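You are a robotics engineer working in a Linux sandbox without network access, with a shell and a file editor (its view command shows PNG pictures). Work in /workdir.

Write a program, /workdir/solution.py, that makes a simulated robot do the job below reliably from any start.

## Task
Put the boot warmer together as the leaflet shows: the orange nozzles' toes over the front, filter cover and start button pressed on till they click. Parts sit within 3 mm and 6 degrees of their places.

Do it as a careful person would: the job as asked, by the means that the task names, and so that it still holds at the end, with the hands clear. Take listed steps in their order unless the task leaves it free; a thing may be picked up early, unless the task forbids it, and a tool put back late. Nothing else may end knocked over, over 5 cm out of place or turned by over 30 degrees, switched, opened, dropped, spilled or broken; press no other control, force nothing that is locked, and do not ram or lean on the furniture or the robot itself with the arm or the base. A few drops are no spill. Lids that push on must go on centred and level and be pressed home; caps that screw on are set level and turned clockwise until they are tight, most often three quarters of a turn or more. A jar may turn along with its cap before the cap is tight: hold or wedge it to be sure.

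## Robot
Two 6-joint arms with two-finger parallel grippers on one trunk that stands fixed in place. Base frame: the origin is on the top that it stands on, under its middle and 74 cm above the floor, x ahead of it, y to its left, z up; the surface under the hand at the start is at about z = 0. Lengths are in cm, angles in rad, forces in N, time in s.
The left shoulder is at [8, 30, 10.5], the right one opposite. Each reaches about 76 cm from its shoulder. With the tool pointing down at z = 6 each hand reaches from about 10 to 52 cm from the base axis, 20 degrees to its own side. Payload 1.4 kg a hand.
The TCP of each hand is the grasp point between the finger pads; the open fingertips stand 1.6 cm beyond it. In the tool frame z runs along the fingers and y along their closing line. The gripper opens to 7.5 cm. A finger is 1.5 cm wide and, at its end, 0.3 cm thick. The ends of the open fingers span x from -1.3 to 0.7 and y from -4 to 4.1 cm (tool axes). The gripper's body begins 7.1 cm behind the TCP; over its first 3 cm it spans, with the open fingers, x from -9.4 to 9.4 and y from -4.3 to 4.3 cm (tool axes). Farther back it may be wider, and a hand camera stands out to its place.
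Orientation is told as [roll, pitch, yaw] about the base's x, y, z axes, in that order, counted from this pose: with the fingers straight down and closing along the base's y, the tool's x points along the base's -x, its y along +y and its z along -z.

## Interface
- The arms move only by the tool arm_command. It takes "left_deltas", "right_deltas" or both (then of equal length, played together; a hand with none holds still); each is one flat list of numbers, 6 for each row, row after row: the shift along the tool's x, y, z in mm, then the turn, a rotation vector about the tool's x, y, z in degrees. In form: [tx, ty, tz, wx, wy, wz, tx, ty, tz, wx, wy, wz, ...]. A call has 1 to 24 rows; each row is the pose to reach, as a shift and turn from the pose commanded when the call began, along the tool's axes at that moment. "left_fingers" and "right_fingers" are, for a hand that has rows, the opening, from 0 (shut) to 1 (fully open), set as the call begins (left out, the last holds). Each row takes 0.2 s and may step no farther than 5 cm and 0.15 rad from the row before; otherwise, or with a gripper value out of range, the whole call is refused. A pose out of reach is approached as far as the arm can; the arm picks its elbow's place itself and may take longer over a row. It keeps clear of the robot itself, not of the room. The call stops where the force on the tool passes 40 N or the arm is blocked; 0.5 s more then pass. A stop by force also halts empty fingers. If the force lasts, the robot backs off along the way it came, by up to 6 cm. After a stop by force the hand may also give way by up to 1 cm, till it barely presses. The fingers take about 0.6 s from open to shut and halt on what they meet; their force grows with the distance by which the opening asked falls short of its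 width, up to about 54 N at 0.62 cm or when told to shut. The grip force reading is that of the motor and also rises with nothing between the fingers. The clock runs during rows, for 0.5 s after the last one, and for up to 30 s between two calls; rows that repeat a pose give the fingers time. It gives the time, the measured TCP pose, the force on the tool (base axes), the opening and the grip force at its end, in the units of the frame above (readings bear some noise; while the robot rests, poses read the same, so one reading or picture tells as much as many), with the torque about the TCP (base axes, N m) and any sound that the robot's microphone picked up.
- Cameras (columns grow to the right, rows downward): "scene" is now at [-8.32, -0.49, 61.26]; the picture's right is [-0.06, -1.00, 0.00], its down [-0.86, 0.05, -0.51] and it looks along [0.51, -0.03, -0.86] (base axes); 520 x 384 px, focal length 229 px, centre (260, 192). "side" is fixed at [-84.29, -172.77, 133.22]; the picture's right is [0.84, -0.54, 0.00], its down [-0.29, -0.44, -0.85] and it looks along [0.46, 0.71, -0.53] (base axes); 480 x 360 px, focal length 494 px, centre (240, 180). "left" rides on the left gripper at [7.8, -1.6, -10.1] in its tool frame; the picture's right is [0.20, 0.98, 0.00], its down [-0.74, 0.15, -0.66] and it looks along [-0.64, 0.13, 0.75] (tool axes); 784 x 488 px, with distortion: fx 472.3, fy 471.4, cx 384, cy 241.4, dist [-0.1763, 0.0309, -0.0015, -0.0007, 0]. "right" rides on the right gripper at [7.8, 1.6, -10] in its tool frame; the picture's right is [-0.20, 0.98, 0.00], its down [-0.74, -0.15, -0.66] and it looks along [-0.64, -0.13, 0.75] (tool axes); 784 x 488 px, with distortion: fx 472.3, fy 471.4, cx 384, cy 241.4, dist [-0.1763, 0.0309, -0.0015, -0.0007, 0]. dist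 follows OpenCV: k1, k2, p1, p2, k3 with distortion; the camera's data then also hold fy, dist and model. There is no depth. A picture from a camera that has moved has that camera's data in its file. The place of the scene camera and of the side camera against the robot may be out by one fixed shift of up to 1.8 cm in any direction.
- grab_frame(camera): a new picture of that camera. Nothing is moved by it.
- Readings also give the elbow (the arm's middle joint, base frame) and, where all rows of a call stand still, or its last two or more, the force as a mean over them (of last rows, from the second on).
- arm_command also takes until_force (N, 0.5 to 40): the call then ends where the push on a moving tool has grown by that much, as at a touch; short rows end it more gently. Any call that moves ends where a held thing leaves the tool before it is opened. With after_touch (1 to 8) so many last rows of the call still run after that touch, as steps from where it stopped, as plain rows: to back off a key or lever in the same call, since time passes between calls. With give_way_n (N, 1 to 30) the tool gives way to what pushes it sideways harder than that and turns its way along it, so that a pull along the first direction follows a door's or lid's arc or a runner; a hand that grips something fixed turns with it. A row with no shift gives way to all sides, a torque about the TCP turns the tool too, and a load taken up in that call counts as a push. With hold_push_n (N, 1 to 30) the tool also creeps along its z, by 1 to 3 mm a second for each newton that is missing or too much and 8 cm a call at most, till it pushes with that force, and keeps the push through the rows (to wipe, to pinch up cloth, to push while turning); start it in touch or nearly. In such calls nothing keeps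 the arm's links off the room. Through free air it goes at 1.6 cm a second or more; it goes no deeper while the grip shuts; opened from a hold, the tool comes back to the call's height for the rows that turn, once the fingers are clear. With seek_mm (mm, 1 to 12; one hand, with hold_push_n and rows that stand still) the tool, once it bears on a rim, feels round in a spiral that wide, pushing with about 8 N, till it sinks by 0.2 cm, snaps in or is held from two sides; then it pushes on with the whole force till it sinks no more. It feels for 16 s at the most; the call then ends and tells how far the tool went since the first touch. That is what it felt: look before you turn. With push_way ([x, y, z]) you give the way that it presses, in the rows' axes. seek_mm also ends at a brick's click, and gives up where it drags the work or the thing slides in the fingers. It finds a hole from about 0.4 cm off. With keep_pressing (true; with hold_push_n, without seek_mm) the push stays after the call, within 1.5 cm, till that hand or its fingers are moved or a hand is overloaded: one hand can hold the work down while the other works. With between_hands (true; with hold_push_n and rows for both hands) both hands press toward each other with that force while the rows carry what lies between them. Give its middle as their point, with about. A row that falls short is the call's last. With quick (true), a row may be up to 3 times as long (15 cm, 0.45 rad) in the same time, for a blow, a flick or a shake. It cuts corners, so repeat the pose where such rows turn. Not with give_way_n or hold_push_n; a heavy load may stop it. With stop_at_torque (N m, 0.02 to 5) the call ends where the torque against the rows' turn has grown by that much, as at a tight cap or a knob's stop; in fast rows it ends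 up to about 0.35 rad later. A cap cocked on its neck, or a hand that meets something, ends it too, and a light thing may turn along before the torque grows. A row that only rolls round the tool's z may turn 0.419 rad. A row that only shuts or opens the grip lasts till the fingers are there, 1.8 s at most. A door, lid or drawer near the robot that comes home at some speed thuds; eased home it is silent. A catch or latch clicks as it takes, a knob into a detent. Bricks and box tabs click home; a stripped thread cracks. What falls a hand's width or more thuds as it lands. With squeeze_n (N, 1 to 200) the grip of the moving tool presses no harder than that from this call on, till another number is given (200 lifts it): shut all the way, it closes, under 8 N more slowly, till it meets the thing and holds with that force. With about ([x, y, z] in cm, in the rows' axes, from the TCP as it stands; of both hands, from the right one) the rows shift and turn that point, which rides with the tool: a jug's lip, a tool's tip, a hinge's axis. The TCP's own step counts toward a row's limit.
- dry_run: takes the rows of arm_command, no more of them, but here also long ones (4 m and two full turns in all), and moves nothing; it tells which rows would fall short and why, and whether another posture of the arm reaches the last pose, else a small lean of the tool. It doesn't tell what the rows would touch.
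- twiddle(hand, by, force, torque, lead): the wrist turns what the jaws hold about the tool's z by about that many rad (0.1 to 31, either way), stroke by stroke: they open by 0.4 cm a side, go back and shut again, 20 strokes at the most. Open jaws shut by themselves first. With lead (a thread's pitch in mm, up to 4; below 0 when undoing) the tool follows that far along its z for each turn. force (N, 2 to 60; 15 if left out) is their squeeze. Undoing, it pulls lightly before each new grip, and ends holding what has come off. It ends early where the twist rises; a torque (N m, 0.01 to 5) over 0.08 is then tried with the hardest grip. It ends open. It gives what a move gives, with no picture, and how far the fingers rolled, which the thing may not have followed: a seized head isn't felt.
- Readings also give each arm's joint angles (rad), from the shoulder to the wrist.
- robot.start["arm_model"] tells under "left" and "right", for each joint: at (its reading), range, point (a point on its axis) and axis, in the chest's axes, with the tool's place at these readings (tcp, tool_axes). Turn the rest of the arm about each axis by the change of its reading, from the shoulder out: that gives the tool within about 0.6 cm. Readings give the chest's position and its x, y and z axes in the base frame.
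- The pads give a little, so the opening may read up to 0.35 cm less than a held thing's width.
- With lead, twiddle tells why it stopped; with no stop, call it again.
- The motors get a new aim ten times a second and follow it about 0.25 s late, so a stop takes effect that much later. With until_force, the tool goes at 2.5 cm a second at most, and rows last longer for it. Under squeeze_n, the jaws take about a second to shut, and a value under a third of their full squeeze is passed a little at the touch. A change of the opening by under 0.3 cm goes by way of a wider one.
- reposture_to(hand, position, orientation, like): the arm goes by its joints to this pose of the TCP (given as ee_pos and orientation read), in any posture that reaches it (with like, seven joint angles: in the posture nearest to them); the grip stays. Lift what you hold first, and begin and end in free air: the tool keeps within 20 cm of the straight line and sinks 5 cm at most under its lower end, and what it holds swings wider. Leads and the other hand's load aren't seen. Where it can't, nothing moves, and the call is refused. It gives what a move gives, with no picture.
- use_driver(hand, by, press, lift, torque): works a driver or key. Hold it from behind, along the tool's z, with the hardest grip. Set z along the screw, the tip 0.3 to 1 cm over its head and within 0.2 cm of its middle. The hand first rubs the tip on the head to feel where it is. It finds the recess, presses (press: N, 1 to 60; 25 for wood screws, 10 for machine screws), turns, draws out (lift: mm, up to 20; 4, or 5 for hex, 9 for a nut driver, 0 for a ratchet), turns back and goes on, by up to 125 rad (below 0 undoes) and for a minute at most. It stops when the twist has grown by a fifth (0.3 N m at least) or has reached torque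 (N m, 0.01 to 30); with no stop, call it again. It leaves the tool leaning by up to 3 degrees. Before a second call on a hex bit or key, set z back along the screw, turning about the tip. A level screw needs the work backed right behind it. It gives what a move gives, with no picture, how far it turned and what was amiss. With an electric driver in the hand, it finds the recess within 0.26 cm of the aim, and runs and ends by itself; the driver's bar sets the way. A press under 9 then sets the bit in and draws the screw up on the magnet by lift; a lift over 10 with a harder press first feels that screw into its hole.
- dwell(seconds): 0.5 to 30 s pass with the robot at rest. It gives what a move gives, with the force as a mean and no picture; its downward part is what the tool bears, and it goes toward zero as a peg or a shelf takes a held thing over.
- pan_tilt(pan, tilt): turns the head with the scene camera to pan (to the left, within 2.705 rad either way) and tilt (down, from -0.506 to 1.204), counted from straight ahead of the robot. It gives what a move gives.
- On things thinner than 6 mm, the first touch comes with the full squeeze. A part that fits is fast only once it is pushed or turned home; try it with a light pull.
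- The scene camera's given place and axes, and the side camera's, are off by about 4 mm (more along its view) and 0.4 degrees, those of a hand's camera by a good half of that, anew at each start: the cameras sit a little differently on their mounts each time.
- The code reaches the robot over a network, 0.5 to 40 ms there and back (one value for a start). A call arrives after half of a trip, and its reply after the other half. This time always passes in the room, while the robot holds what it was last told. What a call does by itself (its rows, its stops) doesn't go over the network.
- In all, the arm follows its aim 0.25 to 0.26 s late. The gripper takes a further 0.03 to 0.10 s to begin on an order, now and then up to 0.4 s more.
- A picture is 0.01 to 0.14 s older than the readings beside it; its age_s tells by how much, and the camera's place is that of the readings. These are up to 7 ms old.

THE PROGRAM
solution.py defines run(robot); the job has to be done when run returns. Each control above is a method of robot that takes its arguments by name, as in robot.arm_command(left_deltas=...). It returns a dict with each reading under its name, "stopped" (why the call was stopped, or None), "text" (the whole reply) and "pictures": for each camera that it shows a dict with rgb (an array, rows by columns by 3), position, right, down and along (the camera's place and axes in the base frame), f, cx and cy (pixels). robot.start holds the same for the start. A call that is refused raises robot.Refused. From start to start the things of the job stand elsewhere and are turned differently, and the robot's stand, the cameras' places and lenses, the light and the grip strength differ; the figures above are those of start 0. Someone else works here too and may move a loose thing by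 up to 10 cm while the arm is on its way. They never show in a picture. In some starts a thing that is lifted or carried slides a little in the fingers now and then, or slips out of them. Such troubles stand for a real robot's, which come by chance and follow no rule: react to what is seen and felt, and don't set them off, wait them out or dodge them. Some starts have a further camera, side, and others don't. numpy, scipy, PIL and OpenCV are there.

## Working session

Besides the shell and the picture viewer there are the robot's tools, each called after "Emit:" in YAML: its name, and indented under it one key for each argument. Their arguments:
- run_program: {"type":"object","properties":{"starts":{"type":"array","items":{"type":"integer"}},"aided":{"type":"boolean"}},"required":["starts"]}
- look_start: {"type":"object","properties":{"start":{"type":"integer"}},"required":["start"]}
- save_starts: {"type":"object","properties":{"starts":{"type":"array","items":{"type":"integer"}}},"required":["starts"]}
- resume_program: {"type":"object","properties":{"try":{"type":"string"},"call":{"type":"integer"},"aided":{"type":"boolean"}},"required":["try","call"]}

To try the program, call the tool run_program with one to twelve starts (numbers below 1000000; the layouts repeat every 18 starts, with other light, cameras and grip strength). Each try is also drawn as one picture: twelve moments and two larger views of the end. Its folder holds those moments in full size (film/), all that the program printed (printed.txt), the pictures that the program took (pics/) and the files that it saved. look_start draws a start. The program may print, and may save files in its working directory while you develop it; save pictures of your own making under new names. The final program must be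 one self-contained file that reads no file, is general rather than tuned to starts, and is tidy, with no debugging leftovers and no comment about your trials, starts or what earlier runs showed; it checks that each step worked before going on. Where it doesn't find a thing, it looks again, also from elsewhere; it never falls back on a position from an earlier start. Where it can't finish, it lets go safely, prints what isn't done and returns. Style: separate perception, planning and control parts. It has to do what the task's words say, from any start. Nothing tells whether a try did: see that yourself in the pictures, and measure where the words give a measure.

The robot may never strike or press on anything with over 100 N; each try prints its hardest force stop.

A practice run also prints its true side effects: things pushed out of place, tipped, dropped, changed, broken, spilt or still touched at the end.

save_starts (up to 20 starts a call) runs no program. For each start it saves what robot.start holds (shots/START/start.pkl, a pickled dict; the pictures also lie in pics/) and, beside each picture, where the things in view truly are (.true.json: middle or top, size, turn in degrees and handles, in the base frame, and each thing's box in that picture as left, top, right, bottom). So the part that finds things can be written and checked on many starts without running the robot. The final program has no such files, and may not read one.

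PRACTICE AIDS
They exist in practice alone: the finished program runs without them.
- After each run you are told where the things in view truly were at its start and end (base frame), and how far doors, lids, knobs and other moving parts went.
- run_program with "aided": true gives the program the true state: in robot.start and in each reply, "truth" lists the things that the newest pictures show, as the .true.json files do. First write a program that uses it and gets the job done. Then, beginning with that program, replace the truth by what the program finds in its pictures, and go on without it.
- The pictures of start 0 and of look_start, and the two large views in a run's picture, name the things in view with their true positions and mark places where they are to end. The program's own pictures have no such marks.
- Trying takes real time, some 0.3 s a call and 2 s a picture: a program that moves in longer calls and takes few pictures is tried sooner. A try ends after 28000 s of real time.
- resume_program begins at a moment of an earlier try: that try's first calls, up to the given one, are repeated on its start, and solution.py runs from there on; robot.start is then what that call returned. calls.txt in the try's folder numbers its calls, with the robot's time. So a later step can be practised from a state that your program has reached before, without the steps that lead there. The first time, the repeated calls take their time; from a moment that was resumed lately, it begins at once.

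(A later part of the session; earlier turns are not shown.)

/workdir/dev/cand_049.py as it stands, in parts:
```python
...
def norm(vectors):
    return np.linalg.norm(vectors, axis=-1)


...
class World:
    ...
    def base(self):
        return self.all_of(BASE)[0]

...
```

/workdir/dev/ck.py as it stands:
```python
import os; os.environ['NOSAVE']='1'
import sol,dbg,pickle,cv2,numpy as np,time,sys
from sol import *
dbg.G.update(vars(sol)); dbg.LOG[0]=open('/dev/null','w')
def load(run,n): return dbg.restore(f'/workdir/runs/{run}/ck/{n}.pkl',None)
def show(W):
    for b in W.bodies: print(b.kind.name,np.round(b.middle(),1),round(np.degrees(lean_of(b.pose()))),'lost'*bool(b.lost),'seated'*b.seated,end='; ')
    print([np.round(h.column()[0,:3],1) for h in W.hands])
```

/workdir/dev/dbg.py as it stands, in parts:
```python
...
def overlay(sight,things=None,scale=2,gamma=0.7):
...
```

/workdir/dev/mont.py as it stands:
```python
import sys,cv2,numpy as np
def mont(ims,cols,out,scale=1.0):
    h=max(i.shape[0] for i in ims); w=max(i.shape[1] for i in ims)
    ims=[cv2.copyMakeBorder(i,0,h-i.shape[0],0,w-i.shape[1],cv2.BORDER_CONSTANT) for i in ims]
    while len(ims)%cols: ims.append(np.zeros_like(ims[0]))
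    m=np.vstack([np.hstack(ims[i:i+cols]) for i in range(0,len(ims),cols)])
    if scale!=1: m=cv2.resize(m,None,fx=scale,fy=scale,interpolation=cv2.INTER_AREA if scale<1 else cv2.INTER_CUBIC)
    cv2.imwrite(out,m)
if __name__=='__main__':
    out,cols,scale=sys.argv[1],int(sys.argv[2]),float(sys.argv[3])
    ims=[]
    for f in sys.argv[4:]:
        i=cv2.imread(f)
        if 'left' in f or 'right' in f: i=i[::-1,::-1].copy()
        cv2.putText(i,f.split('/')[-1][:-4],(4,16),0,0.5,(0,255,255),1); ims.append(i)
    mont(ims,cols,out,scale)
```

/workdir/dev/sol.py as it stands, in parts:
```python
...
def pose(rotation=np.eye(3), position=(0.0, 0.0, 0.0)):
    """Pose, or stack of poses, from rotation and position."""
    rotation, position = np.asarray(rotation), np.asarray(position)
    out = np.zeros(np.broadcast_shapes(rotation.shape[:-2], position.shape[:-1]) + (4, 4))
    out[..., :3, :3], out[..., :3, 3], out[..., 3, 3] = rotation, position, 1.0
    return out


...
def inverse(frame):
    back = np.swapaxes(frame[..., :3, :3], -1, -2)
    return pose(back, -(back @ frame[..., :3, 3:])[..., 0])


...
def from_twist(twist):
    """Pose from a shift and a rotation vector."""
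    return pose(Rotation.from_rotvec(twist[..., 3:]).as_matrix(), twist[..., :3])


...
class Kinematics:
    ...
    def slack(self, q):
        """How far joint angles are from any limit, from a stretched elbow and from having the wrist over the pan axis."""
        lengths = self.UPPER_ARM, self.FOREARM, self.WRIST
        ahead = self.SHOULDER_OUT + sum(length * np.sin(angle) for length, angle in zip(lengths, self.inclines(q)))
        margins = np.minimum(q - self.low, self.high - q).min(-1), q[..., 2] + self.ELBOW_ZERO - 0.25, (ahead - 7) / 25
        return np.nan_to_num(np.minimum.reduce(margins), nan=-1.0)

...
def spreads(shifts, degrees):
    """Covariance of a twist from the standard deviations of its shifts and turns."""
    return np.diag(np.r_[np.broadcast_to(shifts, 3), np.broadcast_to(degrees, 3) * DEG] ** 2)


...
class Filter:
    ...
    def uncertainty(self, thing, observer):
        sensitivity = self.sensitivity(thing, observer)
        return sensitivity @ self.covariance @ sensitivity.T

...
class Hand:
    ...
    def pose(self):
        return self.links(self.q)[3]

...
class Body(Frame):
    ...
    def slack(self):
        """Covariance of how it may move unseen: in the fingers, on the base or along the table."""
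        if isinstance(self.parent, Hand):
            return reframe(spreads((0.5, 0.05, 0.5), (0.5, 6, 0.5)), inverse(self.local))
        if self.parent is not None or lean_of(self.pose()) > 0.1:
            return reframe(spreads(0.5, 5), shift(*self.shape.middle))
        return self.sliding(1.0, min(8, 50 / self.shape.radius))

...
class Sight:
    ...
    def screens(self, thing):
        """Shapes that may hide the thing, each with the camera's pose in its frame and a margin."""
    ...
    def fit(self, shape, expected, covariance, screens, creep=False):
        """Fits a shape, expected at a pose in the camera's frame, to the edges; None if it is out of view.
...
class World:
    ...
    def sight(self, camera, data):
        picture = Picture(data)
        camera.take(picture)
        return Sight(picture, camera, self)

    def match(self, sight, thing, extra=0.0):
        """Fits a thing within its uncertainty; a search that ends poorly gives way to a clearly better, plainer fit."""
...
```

Emit:
run_program:
  starts: [295,296,297,299,300,301,302,303,304,305,306,352]

```text
start 295: the program ran to its end; ended at 843 s after 566 calls; force stops 0; side effects: none; picture: runs/049_start295/film.png
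truly, at the start (base frame, cm): boot warmer base middle [35.8, 5.6, 3.6], turned -90.0 degrees; drip pan middle [37.6, 28.8, 0.8], turned 0.0 degrees; long grey tube middle [11.6, 12.7, 5.2], turned -112.0 degrees; long grey tube middle [25.9, 49.6, 5.2], turned -22.0 degrees; long grey tube middle [18.2, 3.5, 5.2], turned -48.0 degrees; long grey tube middle [10.7, -5.8, 5.2], turned -57.0 degrees; short black tube middle [46.0, 44.2, 3.7], turned 9.0 degrees; orange boot nozzle middle [17.6, 34.7, 3.2], turned -98.0 degrees; teal glove nozzle middle [45.6, 38.2, 3.4], turned -93.0 degrees; short black tube middle [49.1, -18.2, 3.7], turned 51.0 degrees; orange boot nozzle middle [29.8, -22.6, 3.2], turned -30.0 degrees; teal glove nozzle middle [40.2, -18.3, 3.4], turned 130.0 degrees; air filter middle [19.1, -15.8, 1.6], turned -73.0 degrees; cedar cartridge middle [21.5, -28.4, 1.6], turned 90.0 degrees; filter cover middle [37.7, -37.7, 1.9], turned -93.0 degrees; start button middle [33.5, 41.5, 0.9], turned 3.0 degrees
truly, at the end (base frame, cm): boot warmer base middle [35.8, 5.6, 3.6], turned -90.0 degrees; drip pan middle [40.1, 5.5, 5.8], turned -90.0 degrees; long grey tube middle [40.0, -5.2, 10.6], turned -141.0 degrees; long grey tube middle [40.0, 16.4, 10.6], turned -100.0 degrees; long grey tube middle [40.0, 9.2, 10.6], turned -34.0 degrees; long grey tube middle [40.1, 2.0, 10.6], turned -28.0 degrees; short black tube middle [40.0, 16.4, 17.6], turned -23.0 degrees; orange boot nozzle middle [38.7, -5.3, 22.6], turned -90.0 degrees; teal glove nozzle middle [40.0, 9.2, 17.3], turned 175.0 degrees; short black tube middle [40.1, -5.2, 17.6], turned 83.0 degrees; orange boot nozzle middle [38.8, 16.4, 22.6], turned -90.0 degrees; teal glove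 nozzle middle [40.0, 2.0, 17.3], turned -175.0 degrees; air filter middle [31.0, 14.7, 6.6], turned -15.0 degrees; cedar cartridge middle [31.0, 10.3, 6.6], turned 179.0 degrees; filter cover middle [31.0, 12.6, 6.9], turned 89.0 degrees; start button middle [30.8, -3.9, 5.9], turned -75.0 degrees
Setback: the filter cover has not come up with the fingers.
Setback: the left arm was held up.
The boot warmer is put together.

start 296: the program ran to its end; ended at 715 s after 457 calls; force stops 0; side effects: none; picture: runs/049_start296/film.png
truly, at the start (base frame, cm): boot warmer base middle [27.8, 5.1, 3.6], turned 97.0 degrees; drip pan middle [48.3, 26.8, 0.8], turned -4.0 degrees; long grey tube middle [5.0, 13.1, 5.2], turned 142.0 degrees; long grey tube middle [12.5, 46.3, 5.2], turned -147.0 degrees; long grey tube middle [11.5, -12.7, 5.2], turned -143.0 degrees; long grey tube middle [44.5, 4.4, 5.2], turned 160.0 degrees; short black tube middle [19.7, 37.6, 3.7], turned -84.0 degrees; orange boot nozzle middle [33.7, 35.6, 3.2], turned -88.0 degrees; teal glove nozzle middle [35.0, 42.3, 3.4], turned -135.0 degrees; short black tube middle [56.5, -30.9, 3.7], turned -30.0 degrees; orange boot nozzle middle [45.5, -15.8, 3.2], turned -66.0 degrees; teal glove nozzle middle [44.1, -8.1, 3.4], turned -86.0 degrees; air filter middle [32.9, -15.0, 1.6], turned -96.0 degrees; cedar cartridge middle [38.7, -30.6, 1.6], turned 116.0 degrees; filter cover middle [26.1, -38.7, 1.9], turned 20.0 degrees; start button middle [27.4, 43.6, 0.9], turned -94.0 degrees
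truly, at the end (base frame, cm): boot warmer base middle [27.8, 5.1, 3.6], turned 97.0 degrees; drip pan middle [23.6, 4.7, 5.8], turned -83.0 degrees; long grey tube middle [23.2, 8.2, 10.6], turned 167.0 degrees; long grey tube middle [24.9, -6.1, 10.6], turned 56.0 degrees; long grey tube middle [24.1, 1.1, 10.6], turned -130.0 degrees; long grey tube middle [22.3, 15.4, 10.6], turned 147.0 degrees; short black tube middle [22.4, 15.4, 17.6], turned -87.0 degrees; orange boot nozzle middle [26.2, -6.0, 22.6], turned 96.0 degrees; teal glove nozzle middle [24.1, 1.1, 17.3], turned 99.0 degrees; short black tube middle [24.9, -6.1, 17.6], turned 25.0 degrees; orange boot nozzle middle [23.7, 15.5, 22.6], turned 99.0 degrees; teal glove nozzle middle [23.2, 8.1, 17.3], turned -63.0 degrees; air filter middle [33.7, -3.4, 6.6], turned -87.0 degrees; cedar cartridge middle [33.1, 1.0, 6.6], turned 176.0 degrees; filter cover middle [33.4, -1.3, 6.9], turned 97.0 degrees; start button middle [31.7, 15.1, 5.9], turned 168.0 degrees
The boot warmer is put together.

start 297: the program ran to its end; ended at 679 s after 447 calls; force stops 0; side effects: none; picture: runs/049_start297/film.png
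truly, at the start (base frame, cm): boot warmer base middle [34.5, -9.7, 3.6], turned -91.0 degrees; drip pan middle [34.2, 11.8, 0.8], turned -1.0 degrees; long grey tube middle [16.7, 31.0, 5.2], turned 81.0 degrees; long grey tube middle [2.0, 15.9, 5.2], turned 115.0 degrees; long grey tube middle [39.7, -31.6, 5.2], turned -69.0 degrees; long grey tube middle [41.6, -45.0, 5.2], turned -14.0 degrees; short black tube middle [40.0, 22.9, 3.7], turned 163.0 degrees; orange boot nozzle middle [30.0, 21.0, 3.2], turned -66.0 degrees; teal glove nozzle middle [21.0, 23.9, 3.4], turned -68.0 degrees; short black tube middle [30.8, -51.0, 3.7], turned 26.0 degrees; orange boot nozzle middle [34.2, -38.6, 3.2], turned -85.0 degrees; teal glove nozzle middle [29.6, -32.3, 3.4], turned -102.0 degrees; air filter middle [16.0, -24.9, 1.6], turned -111.0 degrees; cedar cartridge middle [6.1, -6.6, 1.6], turned -139.0 degrees; filter cover middle [19.9, -48.7, 1.9], turned -4.0 degrees; start button middle [31.3, 34.6, 0.9], turned 34.0 degrees
truly, at the end (base frame, cm): boot warmer base middle [34.5, -9.7, 3.6], turned -91.0 degrees; drip pan middle [38.7, -9.6, 5.8], turned -91.0 degrees; long grey tube middle [38.9, 1.1, 10.6], turned 105.0 degrees; long grey tube middle [38.8, -6.2, 10.6], turned -7.0 degrees; long grey tube middle [38.5, -20.5, 10.6], turned -51.0 degrees; long grey tube middle [38.7, -13.3, 10.6], turned 16.0 degrees; short black tube middle [38.9, 1.0, 17.6], turned 135.0 degrees; orange boot nozzle middle [37.6, 1.0, 22.6], turned -91.0 degrees; teal glove nozzle middle [38.8, -6.2, 17.3], turned -140.0 degrees; short black tube middle [38.6, -20.5, 17.6], turned 71.0 degrees; orange boot nozzle middle [37.3, -20.4, 22.6], turned -92.0 degrees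; teal glove nozzle middle [38.6, -13.3, 17.3], turned -44.0 degrees; air filter middle [29.9, -0.5, 6.6], turned 64.0 degrees; filter cover middle [29.8, -2.6, 6.9], turned 89.0 degrees; start button middle [29.3, -19.1, 5.9], turned 3.0 degrees; light switch rocker middle [68.5, 25.0, 45.3], turned to 7.0 degrees (shut -7.0, open 7.0)
truly, parts that move: light switch rocker turns from -7 (shut) to 7 (open) degrees: 7 at the start, 7 to 7 on the way, 7 at the end
Setback: the cedar cartridge has moved.
The boot warmer is put together.

start 299: the program ran to its end; ended at 690 s after 457 calls; force stops 0; side effects: none; picture: runs/049_start299/film.png
truly, at the start (base frame, cm): boot warmer base middle [34.4, -3.3, 3.6], turned -89.0 degrees; drip pan middle [16.3, -8.1, 0.8], turned -103.0 degrees; long grey tube middle [49.1, 35.4, 5.2], turned 97.0 degrees; long grey tube middle [49.5, 42.9, 5.2], turned -127.0 degrees; long grey tube middle [49.1, -17.1, 5.2], turned -100.0 degrees; long grey tube middle [51.2, -49.1, 5.2], turned -175.0 degrees; short black tube middle [51.2, 24.7, 3.7], turned 171.0 degrees; orange boot nozzle middle [23.0, 25.3, 3.2], turned -55.0 degrees; teal glove nozzle middle [38.3, 35.9, 3.4], turned -93.0 degrees; short black tube middle [44.0, -29.8, 3.7], turned 157.0 degrees; orange boot nozzle middle [26.3, -33.6, 3.2], turned -104.0 degrees; teal glove nozzle middle [34.6, -23.6, 3.4], turned -90.0 degrees; air filter middle [22.7, -26.3, 1.6], turned -84.0 degrees; cedar cartridge middle [48.9, -39.7, 1.6], turned 178.0 degrees; filter cover middle [42.3, -40.0, 1.9], turned 94.0 degrees; start button middle [38.2, 30.2, 0.9], turned -85.0 degrees
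truly, at the end (base frame, cm): boot warmer base middle [34.4, -3.3, 3.6], turned -89.0 degrees; drip pan middle [38.6, -3.1, 5.8], turned -89.0 degrees; long grey tube middle [38.3, 7.5, 10.6], turned 68.0 degrees; long grey tube middle [38.5, 0.3, 10.6], turned 147.0 degrees; long grey tube middle [38.8, -13.9, 10.6], turned -94.0 degrees; long grey tube middle [38.6, -6.8, 10.6], turned -82.0 degrees; short black tube middle [38.3, 7.5, 17.6], turned 140.0 degrees; orange boot nozzle middle [37.6, -13.8, 22.6], turned -88.0 degrees; teal glove nozzle middle [38.5, 0.4, 17.3], turned -167.0 degrees; short black tube middle [38.9, -13.9, 17.6], turned 173.0 degrees; orange boot nozzle middle [37.1, 7.5, 22.6], turned -88.0 degrees; teal glove nozzle middle [38.6, -6.8, 17.3], turned -71.0 degrees; air filter middle [29.3, 5.8, 6.6], turned 8.0 degrees; cedar cartridge middle [29.4, 1.4, 6.6], turned -118.0 degrees; filter cover middle [29.4, 3.6, 6.9], turned -89.0 degrees; start button middle [29.6, -12.9, 5.9], turned 136.0 degrees
The boot warmer is put together.

start 300: the program ran to its end; ended at 779 s after 483 calls; force stops 0; side effects: none; picture: runs/049_start300/film.png
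truly, at the start (base frame, cm): boot warmer base middle [35.0, 16.4, 3.6], turned -91.0 degrees; drip pan middle [37.8, 36.9, 0.8], turned 0.0 degrees; long grey tube middle [58.1, 56.1, 5.2], turned -117.0 degrees; long grey tube middle [52.0, 45.2, 5.2], turned 42.0 degrees; long grey tube middle [48.0, 10.3, 5.2], turned 87.0 degrees; long grey tube middle [42.2, -3.2, 5.2], turned -1.0 degrees; short black tube middle [49.2, 23.7, 3.7], turned 102.0 degrees; orange boot nozzle middle [18.4, 39.3, 3.2], turned -108.0 degrees; teal glove nozzle middle [32.8, 46.9, 3.4], turned -116.0 degrees; short black tube middle [13.9, -3.7, 3.7], turned 76.0 degrees; orange boot nozzle middle [39.2, -12.8, 3.2], turned -115.0 degrees; teal glove nozzle middle [33.2, -4.3, 3.4], turned -131.0 degrees; air filter middle [25.4, -3.5, 1.6], turned 119.0 degrees; cedar cartridge middle [14.6, 16.2, 1.6], turned -101.0 degrees; filter cover middle [33.8, -21.5, 1.9], turned 17.0 degrees; start button middle [39.3, 55.4, 0.9], turned -67.0 degrees
truly, at the end (base frame, cm): boot warmer base middle [35.0, 16.4, 3.6], turned -91.0 degrees; drip pan middle [39.3, 16.2, 5.8], turned -90.0 degrees; long grey tube middle [39.2, 5.6, 10.6], turned -146.0 degrees; long grey tube middle [39.3, 27.1, 10.6], turned 23.0 degrees; long grey tube middle [39.3, 19.9, 10.6], turned 100.0 degrees; long grey tube middle [39.2, 12.7, 10.6], turned 45.0 degrees; short black tube middle [39.2, 5.6, 17.6], turned 88.0 degrees; orange boot nozzle middle [37.9, 5.6, 22.6], turned -91.0 degrees; teal glove nozzle middle [39.3, 20.0, 17.3], turned -178.0 degrees; short black tube middle [39.3, 27.2, 17.6], turned 140.0 degrees; orange boot nozzle middle [38.1, 27.2, 22.6], turned -91.0 degrees; teal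 glove nozzle middle [39.2, 12.7, 17.3], turned -122.0 degrees; air filter middle [30.4, 25.5, 6.6], turned 144.0 degrees; cedar cartridge middle [30.3, 21.1, 6.6], turned -119.0 degrees; filter cover middle [30.3, 23.4, 6.9], turned 89.0 degrees; start button middle [29.9, 6.9, 5.9], turned -148.0 degrees
Setback: the black tube is not where it was.
The boot warmer is put together.

start 301: the program ran to its end; ended at 839 s after 520 calls; force stops 0; side effects: none; picture: runs/049_start301/film.png
truly, at the start (base frame, cm): boot warmer base middle [30.8, -4.4, 3.6], turned -90.0 degrees; drip pan middle [19.9, 17.7, 0.8], turned 0.0 degrees; long grey tube middle [41.6, 37.1, 5.2], turned 133.0 degrees; long grey tube middle [28.7, 40.9, 5.2], turned 74.0 degrees; long grey tube middle [44.4, -12.3, 5.2], turned 164.0 degrees; long grey tube middle [9.3, -6.1, 5.2], turned -50.0 degrees; short black tube middle [39.3, 19.2, 3.7], turned -120.0 degrees; orange boot nozzle middle [22.5, 24.6, 3.2], turned -94.0 degrees; teal glove nozzle middle [35.4, 26.9, 3.4], turned -86.0 degrees; short black tube middle [4.2, -16.1, 3.7], turned -73.0 degrees; orange boot nozzle middle [38.4, -29.0, 3.2], turned 105.0 degrees; teal glove nozzle middle [27.7, -23.9, 3.4], turned 97.0 degrees; air filter middle [14.8, -15.9, 1.6], turned -109.0 degrees; cedar cartridge middle [25.8, -38.1, 1.6], turned -52.0 degrees; filter cover middle [16.4, -46.3, 1.9], turned 83.0 degrees; start button middle [29.6, 26.5, 0.9], turned -13.0 degrees
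truly, at the end (base frame, cm): boot warmer base middle [30.8, -4.4, 3.6], turned -90.0 degrees; drip pan middle [34.9, -4.5, 5.8], turned -90.0 degrees; long grey tube middle [34.9, -0.8, 10.6], turned 85.0 degrees; long grey tube middle [35.0, 6.4, 10.6], turned -15.0 degrees; long grey tube middle [35.0, -7.9, 10.6], turned -121.0 degrees; long grey tube middle [35.0, -15.2, 10.6], turned -105.0 degrees; short black tube middle [35.1, -15.1, 17.6], turned -108.0 degrees; orange boot nozzle middle [33.8, -15.1, 22.6], turned -90.0 degrees; teal glove nozzle middle [35.1, -7.9, 17.3], turned -115.0 degrees; short black tube middle [34.9, 6.4, 17.6], turned -119.0 degrees; orange boot nozzle middle [33.6, 6.4, 22.6], turned -89.0 degrees; teal glove nozzle middle [35.0, -0.8, 17.3], turned 97.0 degrees; air filter middle [25.9, 4.6, 6.6], turned -49.0 degrees; cedar cartridge middle [26.0, 0.3, 6.6], turned 39.0 degrees; filter cover middle [26.0, 2.6, 6.9], turned -90.0 degrees; start button middle [25.8, -13.9, 5.9], turned -73.0 degrees
The boot warmer is put together.

start 302: the program ran to its end; ended at 697 s after 452 calls; force stops 0; side effects: none; picture: runs/049_start302/film.png
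truly, at the start (base frame, cm): boot warmer base middle [23.3, -6.6, 3.6], turned 167.0 degrees; drip pan middle [32.7, 11.5, 0.8], turned -5.0 degrees; long grey tube middle [46.6, 21.6, 5.2], turned -53.0 degrees; long grey tube middle [22.2, 35.9, 5.2], turned 2.0 degrees; long grey tube middle [28.3, -24.0, 5.2], turned -43.0 degrees; long grey tube middle [46.2, -52.3, 5.2], turned -112.0 degrees; short black tube middle [39.2, 19.9, 3.7], turned 107.0 degrees; orange boot nozzle middle [25.5, 20.8, 3.2], turned -94.0 degrees; teal glove nozzle middle [36.8, 29.5, 3.4], turned 20.0 degrees; short black tube middle [39.5, -26.5, 3.7], turned 127.0 degrees; orange boot nozzle middle [31.6, -36.7, 3.2], turned -96.0 degrees; teal glove nozzle middle [30.5, -30.5, 3.4], turned -84.0 degrees; air filter middle [13.0, -23.9, 1.6], turned -72.0 degrees; cedar cartridge middle [40.3, -44.6, 1.6], turned -40.0 degrees; filter cover middle [25.3, -48.8, 1.9], turned 67.0 degrees; start button middle [11.8, 17.1, 0.9], turned -93.0 degrees
truly, at the end (base frame, cm): boot warmer base middle [23.3, -6.6, 3.6], turned 167.0 degrees; drip pan middle [22.4, -10.8, 5.8], turned -13.0 degrees; long grey tube middle [11.8, -8.2, 10.6], turned -133.0 degrees; long grey tube middle [32.9, -13.1, 10.6], turned -24.0 degrees; long grey tube middle [25.9, -11.5, 10.6], turned -70.0 degrees; short black tube middle [11.8, -8.2, 17.6], turned 89.0 degrees; orange boot nozzle middle [33.2, -11.8, 22.6], turned 166.0 degrees; teal glove nozzle middle [26.0, -11.4, 17.3], turned -42.0 degrees; short black tube middle [32.9, -13.1, 17.6], turned 140.0 degrees; orange boot nozzle middle [12.1, -7.0, 22.6], turned 166.0 degrees; teal glove nozzle middle [18.9, -9.8, 17.3], turned -102.0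 degrees; air filter middle [33.3, -4.1, 6.6], turned 78.0 degrees; cedar cartridge middle [28.9, -3.1, 6.6], turned 53.0 degrees; filter cover middle [31.2, -3.5, 6.9], turned 167.0 degrees; start button middle [15.2, 0.4, 5.9], turned -132.0 degrees; light switch rocker middle [68.5, 25.0, 45.3], turned to 7.0 degrees (shut -7.0, open 7.0)
truly, parts that move: light switch rocker turns from -7 (shut) to 7 (open) degrees: 7 at the start, 7 to 7 on the way, 7 at the end
The boot warmer is put together.

start 303: the program ran to its end; ended at 808 s after 540 calls; force stops 0; side effects: none; picture: runs/049_start303/film.png
truly, at the start (base frame, cm): boot warmer base middle [34.8, -14.0, 3.6], turned -89.0 degrees; drip pan middle [45.4, 18.5, 0.8], turned 98.0 degrees; long grey tube middle [49.7, -2.0, 5.2], turned 104.0 degrees; long grey tube middle [20.1, -6.4, 5.2], turned 103.0 degrees; long grey tube middle [43.8, -38.7, 5.2], turned -156.0 degrees; long grey tube middle [20.8, -33.9, 5.2], turned -147.0 degrees; short black tube middle [14.6, 18.6, 3.7], turned -135.0 degrees; orange boot nozzle middle [14.1, 9.1, 3.2], turned -122.0 degrees; teal glove nozzle middle [22.5, 17.0, 3.4], turned -144.0 degrees; short black tube middle [56.3, -41.7, 3.7], turned 18.0 degrees; orange boot nozzle middle [34.2, -42.7, 3.2], turned 124.0 degrees; teal glove nozzle middle [35.4, -33.9, 3.4], turned -91.0 degrees; air filter middle [16.6, -23.9, 1.6], turned -80.0 degrees; cedar cartridge middle [10.9, -42.5, 1.6], turned 77.0 degrees; filter cover middle [31.1, -57.0, 1.9], turned 126.0 degrees; start button middle [35.9, 17.9, 0.9], turned 36.0 degrees
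truly, at the end (base frame, cm): boot warmer base middle [34.8, -14.0, 3.6], turned -89.0 degrees; drip pan middle [39.0, -14.0, 5.8], turned 91.0 degrees; long grey tube middle [38.9, -10.3, 10.6], turned 77.0 degrees; long grey tube middle [39.4, -24.8, 10.6], turned 62.0 degrees; long grey tube middle [39.2, -17.5, 10.6], turned -119.0 degrees; long grey tube middle [38.8, -3.1, 10.6], turned -29.0 degrees; short black tube middle [38.9, -3.2, 17.6], turned -144.0 degrees; orange boot nozzle middle [38.0, -24.8, 22.6], turned -89.0 degrees; teal glove nozzle middle [39.2, -17.5, 17.3], turned 152.0 degrees; short black tube middle [39.4, -24.8, 17.6], turned 25.0 degrees; orange boot nozzle middle [37.5, -3.2, 22.6], turned -89.0 degrees; teal glove nozzle middle [39.0, -10.4, 17.3], turned -121.0 degrees; air filter middle [29.8, -5.0, 6.6], turned -142.0 degrees; cedar cartridge middle [29.9, -9.5, 6.6], turned 136.0 degrees; filter cover middle [29.9, -7.1, 6.9], turned -88.0 degrees; start button middle [30.1, -23.6, 5.9], turned -3.0 degrees
Setback: the start button does not go in.
The boot warmer is put together.

start 304: the program ran to its end; ended at 722 s after 456 calls; force stops 0; side effects: none; picture: runs/049_start304/film.png
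truly, at the start (base frame, cm): boot warmer base middle [39.1, -23.1, 3.6], turned -86.0 degrees; drip pan middle [37.8, -3.1, 0.8], turned 0.0 degrees; long grey tube middle [46.0, 7.8, 5.2], turned -54.0 degrees; long grey tube middle [52.7, 19.3, 5.2], turned 24.0 degrees; long grey tube middle [48.8, -50.2, 5.2], turned 95.0 degrees; long grey tube middle [14.4, -33.1, 5.2], turned 85.0 degrees; short black tube middle [7.8, -9.3, 3.7], turned 59.0 degrees; orange boot nozzle middle [28.9, 5.3, 3.2], turned 152.0 degrees; teal glove nozzle middle [37.1, 12.7, 3.4], turned -71.0 degrees; short black tube middle [11.7, -47.1, 3.7], turned -78.0 degrees; orange boot nozzle middle [29.2, -53.1, 3.2], turned -78.0 degrees; teal glove nozzle middle [36.6, -43.8, 3.4], turned -89.0 degrees; air filter middle [19.8, -45.1, 1.6], turned 9.0 degrees; cedar cartridge middle [25.2, -60.4, 1.6], turned -38.0 degrees; filter cover middle [41.5, -58.9, 1.9], turned -25.0 degrees; start button middle [36.3, 19.6, 0.9], turned -53.0 degrees
truly, at the end (base frame, cm): boot warmer base middle [39.1, -23.1, 3.6], turned -86.0 degrees; drip pan middle [43.3, -22.8, 5.8], turned 94.0 degrees; long grey tube middle [43.9, -33.7, 10.6], turned -117.0 degrees; long grey tube middle [43.5, -26.4, 10.6], turned -31.0 degrees; long grey tube middle [43.0, -19.2, 10.6], turned 136.0 degrees; long grey tube middle [42.6, -12.0, 10.6], turned -76.0 degrees; short black tube middle [44.0, -33.7, 17.6], turned -2.0 degrees; orange boot nozzle middle [41.4, -12.2, 22.6], turned -86.0 degrees; teal glove nozzle middle [43.4, -26.4, 17.3], turned -158.0 degrees; short black tube middle [42.6, -12.1, 17.6], turned 32.0 degrees; orange boot nozzle middle [42.7, -33.7, 22.6], turned -86.0 degrees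; teal glove nozzle middle [43.0, -19.2, 17.3], turned -91.0 degrees; air filter middle [33.8, -14.2, 6.6], turned 87.0 degrees; filter cover middle [33.9, -16.4, 6.9], turned 94.0 degrees; start button middle [34.7, -32.9, 5.9], turned -75.0 degrees
truly, parts that move: light switch rocker turns from -7 (shut) to 7 (open) degrees: 7 at the start, 7 to 7 on the way, 7 at the end
The boot warmer is put together.

start 305: the program ran to its end; ended at 743 s after 486 calls; force stops 0; side effects: none; picture: runs/049_start305/film.png
truly, at the start (base frame, cm): boot warmer base middle [28.9, -15.4, 3.6], turned 176.0 degrees; drip pan middle [27.2, 8.2, 0.8], turned 9.0 degrees; long grey tube middle [38.8, 21.4, 5.2], turned 1.0 degrees; long grey tube middle [9.0, 7.6, 5.2], turned 13.0 degrees; long grey tube middle [35.1, -44.6, 5.2], turned 110.0 degrees; long grey tube middle [49.3, -27.4, 5.2], turned 75.0 degrees; short black tube middle [56.6, 26.5, 3.7], turned 136.0 degrees; orange boot nozzle middle [22.1, 20.0, 3.2], turned 157.0 degrees; teal glove nozzle middle [41.0, 32.0, 3.4], turned -87.0 degrees; short black tube middle [51.2, -52.8, 3.7], turned 149.0 degrees; orange boot nozzle middle [41.8, -36.8, 3.2], turned -92.0 degrees; teal glove nozzle middle [36.7, -30.2, 3.4], turned -109.0 degrees; air filter middle [27.9, -35.2, 1.6], turned -116.0 degrees; cedar cartridge middle [43.1, -53.6, 1.6], turned 99.0 degrees; filter cover middle [25.1, -51.2, 1.9], turned 170.0 degrees; start button middle [32.5, 26.9, 0.9], turned -54.0 degrees
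truly, at the end (base frame, cm): boot warmer base middle [28.9, -15.4, 3.6], turned 176.0 degrees; drip pan middle [28.7, -19.7, 5.8], turned -4.0 degrees; long grey tube middle [25.1, -19.4, 10.6], turned -87.0 degrees; long grey tube middle [32.2, -19.9, 10.6], turned -49.0 degrees; long grey tube middle [17.9, -18.8, 10.6], turned 169.0 degrees; long grey tube middle [39.4, -20.3, 10.6], turned 81.0 degrees; short black tube middle [17.8, -18.8, 17.6], turned 57.0 degrees; orange boot nozzle middle [17.9, -17.6, 22.6], turned 176.0 degrees; teal glove nozzle middle [32.3, -19.8, 17.3], turned -152.0 degrees; short black tube middle [39.4, -20.3, 17.6], turned 161.0 degrees; orange boot nozzle middle [39.5, -19.0, 22.6], turned 176.0 degrees; teal glove nozzle middle [25.1, -19.4, 17.3], turned -112.0 degrees; air filter middle [38.3, -11.2, 6.6], turned -115.0 degrees; cedar cartridge middle [33.9, -10.9, 6.6], turned 141.0 degrees; filter cover middle [36.2, -11.1, 6.9], turned 176.0 degrees; start button middle [19.8, -9.8, 5.9], turned -142.0 degrees
Setback: the air filter has moved.
The boot warmer is put together.

start 306: the program ran to its end; ended at 697 s after 451 calls; force stops 0; side effects: none; picture: runs/049_start306/film.png
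truly, at the start (base frame, cm): boot warmer base middle [32.5, -10.4, 3.6], turned -169.0 degrees; drip pan middle [35.4, 7.9, 0.8], turned -3.0 degrees; long grey tube middle [45.7, 22.8, 5.2], turned 136.0 degrees; long grey tube middle [7.7, 14.9, 5.2], turned -146.0 degrees; long grey tube middle [17.3, -38.9, 5.2], turned 23.0 degrees; long grey tube middle [50.1, -42.5, 5.2], turned -57.0 degrees; short black tube middle [25.3, 36.1, 3.7], turned -178.0 degrees; orange boot nozzle middle [23.5, 16.8, 3.2], turned -104.0 degrees; teal glove nozzle middle [37.9, 19.4, 3.4], turned -91.0 degrees; short black tube middle [22.8, -28.9, 3.7], turned -133.0 degrees; orange boot nozzle middle [29.6, -44.0, 3.2], turned -95.0 degrees; teal glove nozzle middle [35.8, -37.5, 3.4], turned -76.0 degrees; air filter middle [30.3, -28.5, 1.6], turned -110.0 degrees; cedar cartridge middle [49.7, -34.7, 1.6], turned -58.0 degrees; filter cover middle [40.5, -51.3, 1.9], turned 95.0 degrees; start button middle [23.7, 23.0, 0.9], turned -87.0 degrees
truly, at the end (base frame, cm): boot warmer base middle [23.5, -8.0, 3.6], turned -168.0 degrees; drip pan middle [24.4, -12.0, 5.8], turned 12.0 degrees; long grey tube middle [13.7, -14.3, 10.6], turned 64.0 degrees; long grey tube middle [20.9, -12.8, 10.6], turned 139.0 degrees; long grey tube middle [27.9, -11.3, 10.6], turned 120.0 degrees; long grey tube middle [34.9, -9.8, 10.6], turned -12.0 degrees; short black tube middle [13.7, -14.4, 17.6], turned 64.0 degrees; orange boot nozzle middle [13.4, -13.1, 22.6], turned -168.0 degrees; teal glove nozzle middle [20.8, -12.8, 17.3], turned -113.0 degrees; short black tube middle [34.9, -9.8, 17.6], turned -70.0 degrees; orange boot nozzle middle [34.6, -8.5, 22.6], turned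 -168.0 degrees; teal glove nozzle middle [27.9, -11.3, 17.3], turned -2.0 degrees; air filter middle [31.5, -1.4, 6.6], turned -68.0 degrees; cedar cartridge middle [27.1, -2.3, 6.6], turned -3.0 degrees; filter cover middle [29.3, -1.8, 6.9], turned -168.0 degrees; start button middle [13.1, -5.0, 5.9], turned 134.0 degrees
The boot warmer is put together.

start 352: the program ran to its end; ended at 833 s after 514 calls; force stops 0; side effects: none; picture: runs/049_start352/film.png
truly, at the start (base frame, cm): boot warmer base middle [31.3, 13.1, 3.6], turned 30.0 degrees; drip pan middle [27.4, 37.2, 0.8], turned -1.0 degrees; long grey tube middle [7.7, 48.3, 5.2], turned -127.0 degrees; long grey tube middle [45.8, 61.9, 5.2], turned 150.0 degrees; long grey tube middle [11.9, -8.1, 5.2], turned -28.0 degrees; long grey tube middle [45.2, -13.4, 5.2], turned 91.0 degrees; short black tube middle [13.4, 55.4, 3.7], turned 45.0 degrees; orange boot nozzle middle [27.5, 46.1, 3.2], turned -61.0 degrees; teal glove nozzle middle [46.6, 45.6, 3.4], turned -123.0 degrees; short black tube middle [47.4, -23.2, 3.7], turned -136.0 degrees; orange boot nozzle middle [30.3, -14.4, 3.2], turned -73.0 degrees; teal glove nozzle middle [46.7, -6.5, 3.4], turned -94.0 degrees; air filter middle [35.6, -7.8, 1.6], turned 28.0 degrees; cedar cartridge middle [58.9, -6.8, 1.6], turned -176.0 degrees; filter cover middle [35.0, -23.2, 1.9], turned -174.0 degrees; start button middle [16.7, 48.8, 0.9], turned 72.0 degrees
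truly, at the end (base frame, cm): boot warmer base middle [31.3, 13.1, 3.6], turned 30.0 degrees; drip pan middle [29.2, 16.8, 5.8], turned 30.0 degrees; long grey tube middle [19.9, 11.3, 10.6], turned 134.0 degrees; long grey tube middle [32.2, 18.5, 10.6], turned 93.0 degrees; long grey tube middle [38.5, 22.1, 10.6], turned 30.0 degrees; long grey tube middle [26.0, 14.9, 10.6], turned 136.0 degrees; short black tube middle [38.5, 22.1, 17.6], turned -4.0 degrees; orange boot nozzle middle [20.5, 10.3, 22.6], turned 31.0 degrees; teal glove nozzle middle [32.3, 18.4, 17.3], turned -153.0 degrees; short black tube middle [19.8, 11.3, 17.6], turned -126.0 degrees; orange boot nozzle middle [39.1, 20.9, 22.6], turned 30.0 degrees; teal glove nozzle middle [26.1, 14.8, 17.3], turned -40.0 degrees; air filter middle [25.9, 4.3, 6.6], turned 30.0 degrees; cedar cartridge middle [29.6, 6.5, 6.6], turned 178.0 degrees; filter cover middle [27.7, 5.4, 6.9], turned -150.0 degrees; start button middle [42.0, 13.5, 5.9], turned 12.0 degrees
Setback: the left arm was held up.
Setback: the black tube has moved.
The boot warmer is put together.
```

```bash
cd /workdir; cat > /tmp/meas.py <<'E'
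import numpy as np
# base(x,y,yaw), pan, orange x2 (x,y,yaw), cover, button
D={295:((35.8,5.6,-90),(40.1,5.5,-90),(38.7,-5.3,-90),(38.8,16.4,-90),(31.0,12.6,89),(30.8,-3.9)),
296:((27.8,5.1,97),(23.6,4.7,-83),(26.2,-6.0,96),(23.7,15.5,99),(33.4,-1.3,97),(31.7,15.1)),
297:((34.5,-9.7,-91),(38.7,-9.6,-91),(37.6,1.0,-91),(37.3,-20.4,-92),(29.8,-2.6,89),(29.3,-19.1)),
299:((34.4,-3.3,-89),(38.6,-3.1,-89),(37.6,-13.8,-88),(37.1,7.5,-88),(29.4,3.6,-89),(29.6,-12.9)),
300:((35.0,16.4,-91),(39.3,16.2,-90),(37.9,5.6,-91),(38.1,27.2,-91),(30.3,23.4,89),(29.9,6.9)),
301:((30.8,-4.4,-90),(34.9,-4.5,-90),(33.8,-15.1,-90),(33.6,6.4,-89),(26.0,2.6,-90),(25.8,-13.9)),
302:((23.3,-6.6,167),(22.4,-10.8,-13),(33.2,-11.8,166),(12.1,-7.0,166),(31.2,-3.5,167),(15.2,0.4)),
303:((34.8,-14.0,-89),(39.0,-14.0,91),(38.0,-24.8,-89),(37.5,-3.2,-89),(29.9,-7.1,-88),(30.1,-23.6)),
304:((39.1,-23.1,-86),(43.3,-22.8,94),(41.4,-12.2,-86),(42.7,-33.7,-86),(33.9,-16.4,94),(34.7,-32.9)),
305:((28.9,-15.4,176),(28.7,-19.7,-4),(17.9,-17.6,176),(39.5,-19.0,176),(36.2,-11.1,176),(19.8,-9.8)),
306:((23.5,-8.0,-168),(24.4,-12.0,12),(13.4,-13.1,-168),(34.6,-8.5,-168),(29.3,-1.8,-168),(13.1,-5.0)),
352:((31.3,13.1,30),(29.2,16.8,30),(20.5,10.3,31),(39.1,20.9,30),(27.7,5.4,-150),(42.0,13.5))}
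for s,(b,pan,o1,o2,cov,btn) in D.items():
    a=np.radians(b[2]); R=np.array([[np.cos(a),np.sin(a)],[-np.sin(a),np.cos(a)]]); L=lambda p:R@(np.array(p[:2])-b[:2])
    e=lambda p,n:round(10*np.linalg.norm(L(p)-n),1); y=lambda p,m:abs((p[2]-b[2]+m/2)%m-m/2)
    print(s,'pan',e(pan,(0,4.2)),y(pan,180),'orange',[(e(o,(np.sign(L(o)[0])*10.8,2.95)),y(o,360)) for o in(o1,o2)],'cover',e(cov,(-7,-4.8)),y(cov,180),'button',e(btn,(9.5,-5)))
E
python3 /tmp/meas.py; grep -n "SOCKET" src/20_models.py | head -3; ls runs/049_start303/pics | grep png | sed -n 36,80p | tr '\n' ' '; ls runs/048_start289/ov | wc -l; python3 dev/mont.py v/m.png 3 0.37 runs/048_start289/ov/047.jpg runs/048_start289/ov/048.jpg runs/048_start289/ov/050.jpg
```

```text
295 pan 1.4 0.0 orange [(np.float64(1.1), 0.0), (np.float64(0.5), 0.0)] cover 0.0 1.0 button 0.0
296 pan 1.2 0.0 orange [(np.float64(0.2), 1.0), (np.float64(1.5), 2.0)] cover 0.4 0.0 button 1.0
297 pan 1.7 0.0 orange [(np.float64(0.6), 0.0), (np.float64(1.5), 1.0)] cover 0.3 0.0 button 0.4
299 pan 1.3 0.0 orange [(np.float64(2.5), 1.0), (np.float64(0.8), 1.0)] cover 0.8 0.0 button 0.4
300 pan 1.6 1.0 orange [(np.float64(1.5), 0.0), (np.float64(0.7), 0.0)] cover 0.9 0.0 button 1.1
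301 pan 1.4 0.0 orange [(np.float64(1.1), 0.0), (np.float64(1.5), 1.0)] cover 0.0 0.0 button 0.0
302 pan 1.2 0.0 orange [(np.float64(1.1), 1.0), (np.float64(0.5), 1.0)] cover 0.0 0.0 button 0.3
303 pan 0.7 0.0 orange [(np.float64(0.8), 0.0), (np.float64(0.8), 0.0)] cover 0.3 1.0 button 1.3
304 pan 0.1 0.0 orange [(np.float64(1.4), 0.0), (np.float64(1.0), 0.0)] cover 0.9 0.0 button 0.8
305 pan 1.4 0.0 orange [(np.float64(0.2), 0.0), (np.float64(1.0), 0.0)] cover 0.2 0.0 button 0.6
306 pan 1.1 0.0 orange [(np.float64(1.5), 0.0), (np.float64(1.6), 0.0)] cover 0.7 0.0 button 1.1
352 pan 0.6 0.0 orange [(np.float64(0.5), 1.0), (np.float64(1.7), 0.0)] cover 0.8 0.0 button 0.3
164:GREY_LENGTH, BLACK_LENGTH, BARREL, SOCKET = 10.34, 7.36, 2.0, 1.75
195:                 [Mark(ring(1.3, length), UP, 1), mouth(SOCKET)])
205:    return Shape([turned_piece(profile)], stripes + [mouth(SOCKET)])
119_right.png 120_left.png 124_right.png 125_left.png 129_right.png 135_scene.png 137_right.png 139_right.png 146_right.png 151_right.png 152_left.png 155_right.png 156_left.png 160_right.png 161_left.png 165_right.png 170_scene.png 172_right.png 180_scene.png 182_right.png 184_right.png 192_right.png 195_right.png 196_left.png 200_right.png 201_left.png 206_right.png 207_left.png 209_right.png 210_left.png 215_right.png 216_left.png 218_right.png 219_left.png 226_right.png 227_left.png 229_right.png 230_left.png 238_right.png 239_left.png 242_right.png 243_left.png 249_right.png 250_left.png 252_right.png 171
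```

View /workdir/v/m.png

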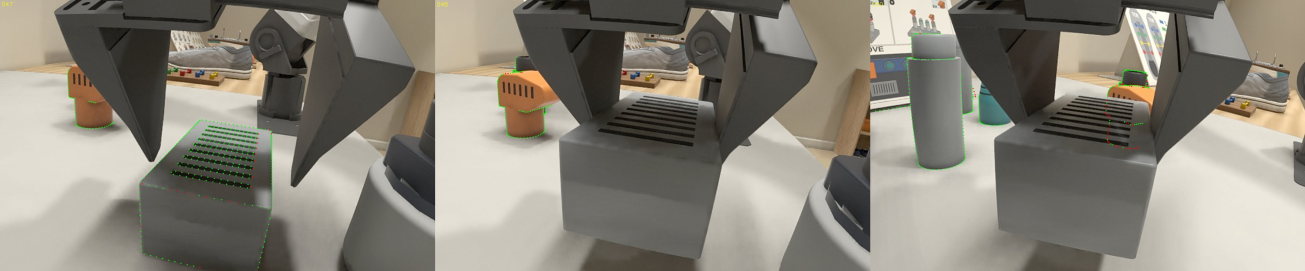

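```bash
cd /workdir/dev; ls ../runs/048_start289/pics | grep png | sed -n 48,58p | tr '\n' ' '; cat > t_cov.py <<'E'
from ck import *
import json
from PIL import Image
run='048_start289'
job=load(run,143); W=job.world
names=sorted(n[:-5] for n in os.listdir(f'/workdir/runs/{run}/pics') if n.endswith('.json') and not n.startswith('000'))
n=names[48]; print(n)
d=json.load(open(f'/workdir/runs/{run}/pics/{n}.json')); d['rgb']=np.array(Image.open(f'/workdir/runs/{run}/pics/{n}.png').convert('RGB'))
H=W.hands[0]; b=H.held; s=W.sight(H.camera,d)
print(np.round(dbg.tw(b.local),2))
exp=inverse(H.camera.pose())@b.pose()
ims=[]
b.lost=False; ims.append(dbg.overlay(s,[b],scale=1))
best=None
for name,sl in (('0',0.0),('slack',b.slack()),('9slack',9*b.slack()),('iso',spreads(0.3,3)),('iso2',spreads(0.6,6))):
    for k in range(3):
        m=W.match(s,b,sl); print(name,round(m.support,2),round(m.shown,2),np.round(dbg.tw(inverse(exp)@m.pose),2))
        if best is None or m.support>best.support: best=m
b.local=b.local@inverse(exp)@best.pose; ims.append(dbg.overlay(s,[b],scale=1))
cv2.imwrite('/workdir/v/o.png',np.hstack([i[60:,150:650] for i in ims]))
E
python3 t_cov.py; grep -n "def cover_shape" -A14 ../src/20_models.py; grep -n "^COVER" -A1 ../src/20_models.py
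```

```text
155_scene.png 157_left.png 161_scene.png 163_left.png 165_left.png 171_left.png 173_scene.png 175_left.png 181_left.png 185_scene.png 187_left.png 171_left
[   1.1     0.      1.9    -0.   -149.85   -0.  ]
0 0.4 0.79 [ 0.08 -0.02  0.19 -0.7   3.04  0.04]
0 0.39 0.79 [ 0.09  0.    0.19 -0.54  3.07  0.23]
0 0.48 0.75 [0.03 0.01 0.34 0.13 4.78 0.05]
slack 0.4 0.94 [ 1.91 -0.03  0.38 -0.28 10.02  0.19]
slack 0.4 0.71 [ 0.81 -0.13 -0.07 -0.05  7.32 -0.21]
slack 0.43 0.73 [ 1.24 -0.09  0.08 -0.   11.86  1.13]
9slack 0.52 0.79 [ 2.24  0.06  0.14 -0.46 10.33 -0.92]
9slack 0.52 0.84 [ 2.2   0.12 -0.06 -0.35 12.69 -0.93]
9slack 0.54 0.73 [ 2.43 -0.02  0.28 -0.31  7.44  0.02]
iso 0.41 0.77 [ 0.03  0.04  0.22 -0.43  5.87  0.66]
iso 0.47 0.79 [0.1  0.11 0.25 0.08 3.94 1.43]
iso 0.43 0.78 [0.08 0.02 0.2  0.04 3.24 0.16]
iso2 0.33 0.73 [ 1.78 -0.53 -0.05 -7.66 10.58 -0.06]
iso2 0.35 0.73 [ 2.11 -0.36 -0.14 -7.   11.65  1.46]
iso2 0.33 0.77 [ 1.72 -0.14 -0.11 -5.08 12.56  3.21]
229:def cover_shape():
230-    slots = [Mark(rectangle((x - 0.15, x + 0.15), (-1.75, 1.75), 3.8), UP, width=0.3)
231-             for x in 0.9 * np.arange(-4, 5)]
232-    rim = Mark(rectangle((-4.6, 4.6), (-2.3, 2.3), 0)[::-1], -UP, shade=0)
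233-    return Shape([Piece(box((-4.93, 4.93), (-2.635, 2.635), (0, 3.78)), sharp=True)], slots + [rim])
234-
235-
236-def finger_pieces(side, opening=0.0):
237-    """Tip, root and rack of the finger that lies toward side * y of the tool."""
238-    knee = [(0.65, 0.74, -1.18), (0.65, 0, -1.18), (-2.95, 0.07, -1.18), (-2.95, 0.5, -1.18)]
239-    tip = [(0.62, 0, 1.52), (0.62, 0.28, 1.52), (-0.61, 0, 1.48), (-0.61, 0.15, 1.48)]
240-    root = [(0.6, 2.35, -4.9), (0.65, 2.4, -6.3), (0.65, 0.3, -6.3), (-7.7, 0.4, -6.5), (-7.7, 1.0, -6.5),
241-            (-1.5, 2.4, -6.5)]
242-    rack = box((-7.0, 0.8), (-3.9 if side < 0 else 0.0, 2.3), (-8.0, -6.4 if side < 0 else -7.0))
243-    return [Piece((np.array(corners) + (0, opening / 2, 0)) * [1, side, 1]) for corners in (tip + knee, knee + root, rack)]
328:COVER = Kind("filter cover", cover_shape(), 1, 2, (-0.03, 0.04, -0.25),
329-             [Grip(0.0, 5.28, [(0, 0, 2.3)], 0.0, [(x, 0, 3.2) for x in (-3, 0, 3)])], [UP, FLANK, SIDE])
```

View /workdir/v/o.png

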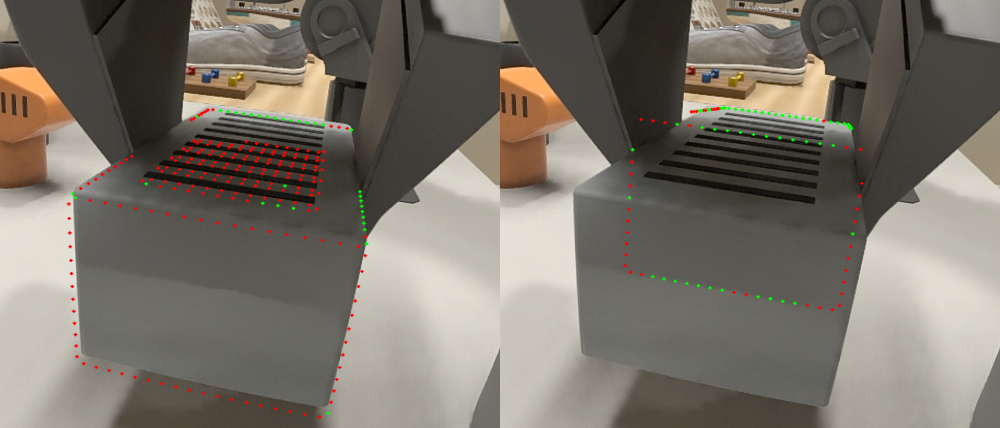

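```bash
cd /workdir/dev; cat >> t_cov.py <<'E'
b.local=b.local@inverse(inverse(exp)@best.pose)
cov=W.estimator.uncertainty(b,s.camera); print('sig',np.round(np.sqrt(np.diag(cov))*np.repeat([1,57],3),2))
rng=np.random.default_rng(0); res=[]; t=time.time()
for k in range(40):
    tw=rng.multivariate_normal(np.zeros(6),cov,method='eigh')
    m=s.fit(b.shape,exp@from_twist(tw),cov,s.screens(b),True)
    res.append((round(m.support,2),round(m.shown,2),np.round(dbg.tw(inverse(exp)@m.pose),2)))
print(time.time()-t)
for r in sorted(res,key=lambda r:-r[0])[:14]: print(*r)
E
python3 t_cov.py | tail -16; cd ../runs/049_start303/pics; python3 /workdir/dev/mont.py /workdir/v/m.png 4 0.42 195_right.png 196_left.png 200_right.png 201_left.png 206_right.png 207_left.png 218_right.png 219_left.png 229_right.png 230_left.png 242_right.png 243_left.png
```

```text
sig [0.37 0.12 0.34 1.5  3.53 1.51]
1.0242972373962402
0.81 0.86 [ 0.19  0.02  0.11 -0.06 -0.28  0.16]
0.81 0.87 [ 0.19  0.02  0.11 -0.04 -0.25  0.21]
0.81 0.87 [ 0.19  0.01  0.11 -0.07 -0.33  0.15]
0.81 0.87 [ 0.19  0.02  0.11 -0.05 -0.29  0.2 ]
0.64 0.85 [ 0.17  0.03  0.07 -0.06  0.39  0.37]
0.63 0.85 [ 0.15  0.01  0.05 -0.21  0.8   0.15]
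0.63 0.82 [ 0.09  0.03 -0.18  0.13  3.92  0.29]
0.61 0.83 [ 0.13  0.03 -0.02 -0.11  1.71  0.41]
0.6 0.79 [ 0.13  0.1  -0.35  0.83  5.31  1.06]
0.58 0.8 [ 0.09  0.04 -0.25  0.25  4.7   0.41]
0.56 0.9 [ 0.26  0.09 -0.15  0.21 -1.48  1.02]
0.56 0.85 [ 0.13  0.06 -0.07  0.03  2.32  0.66]
0.56 0.85 [ 0.13  0.06 -0.08  0.07  2.3   0.67]
0.56 0.9 [ 0.26  0.1  -0.15  0.23 -1.5   1.12]
```

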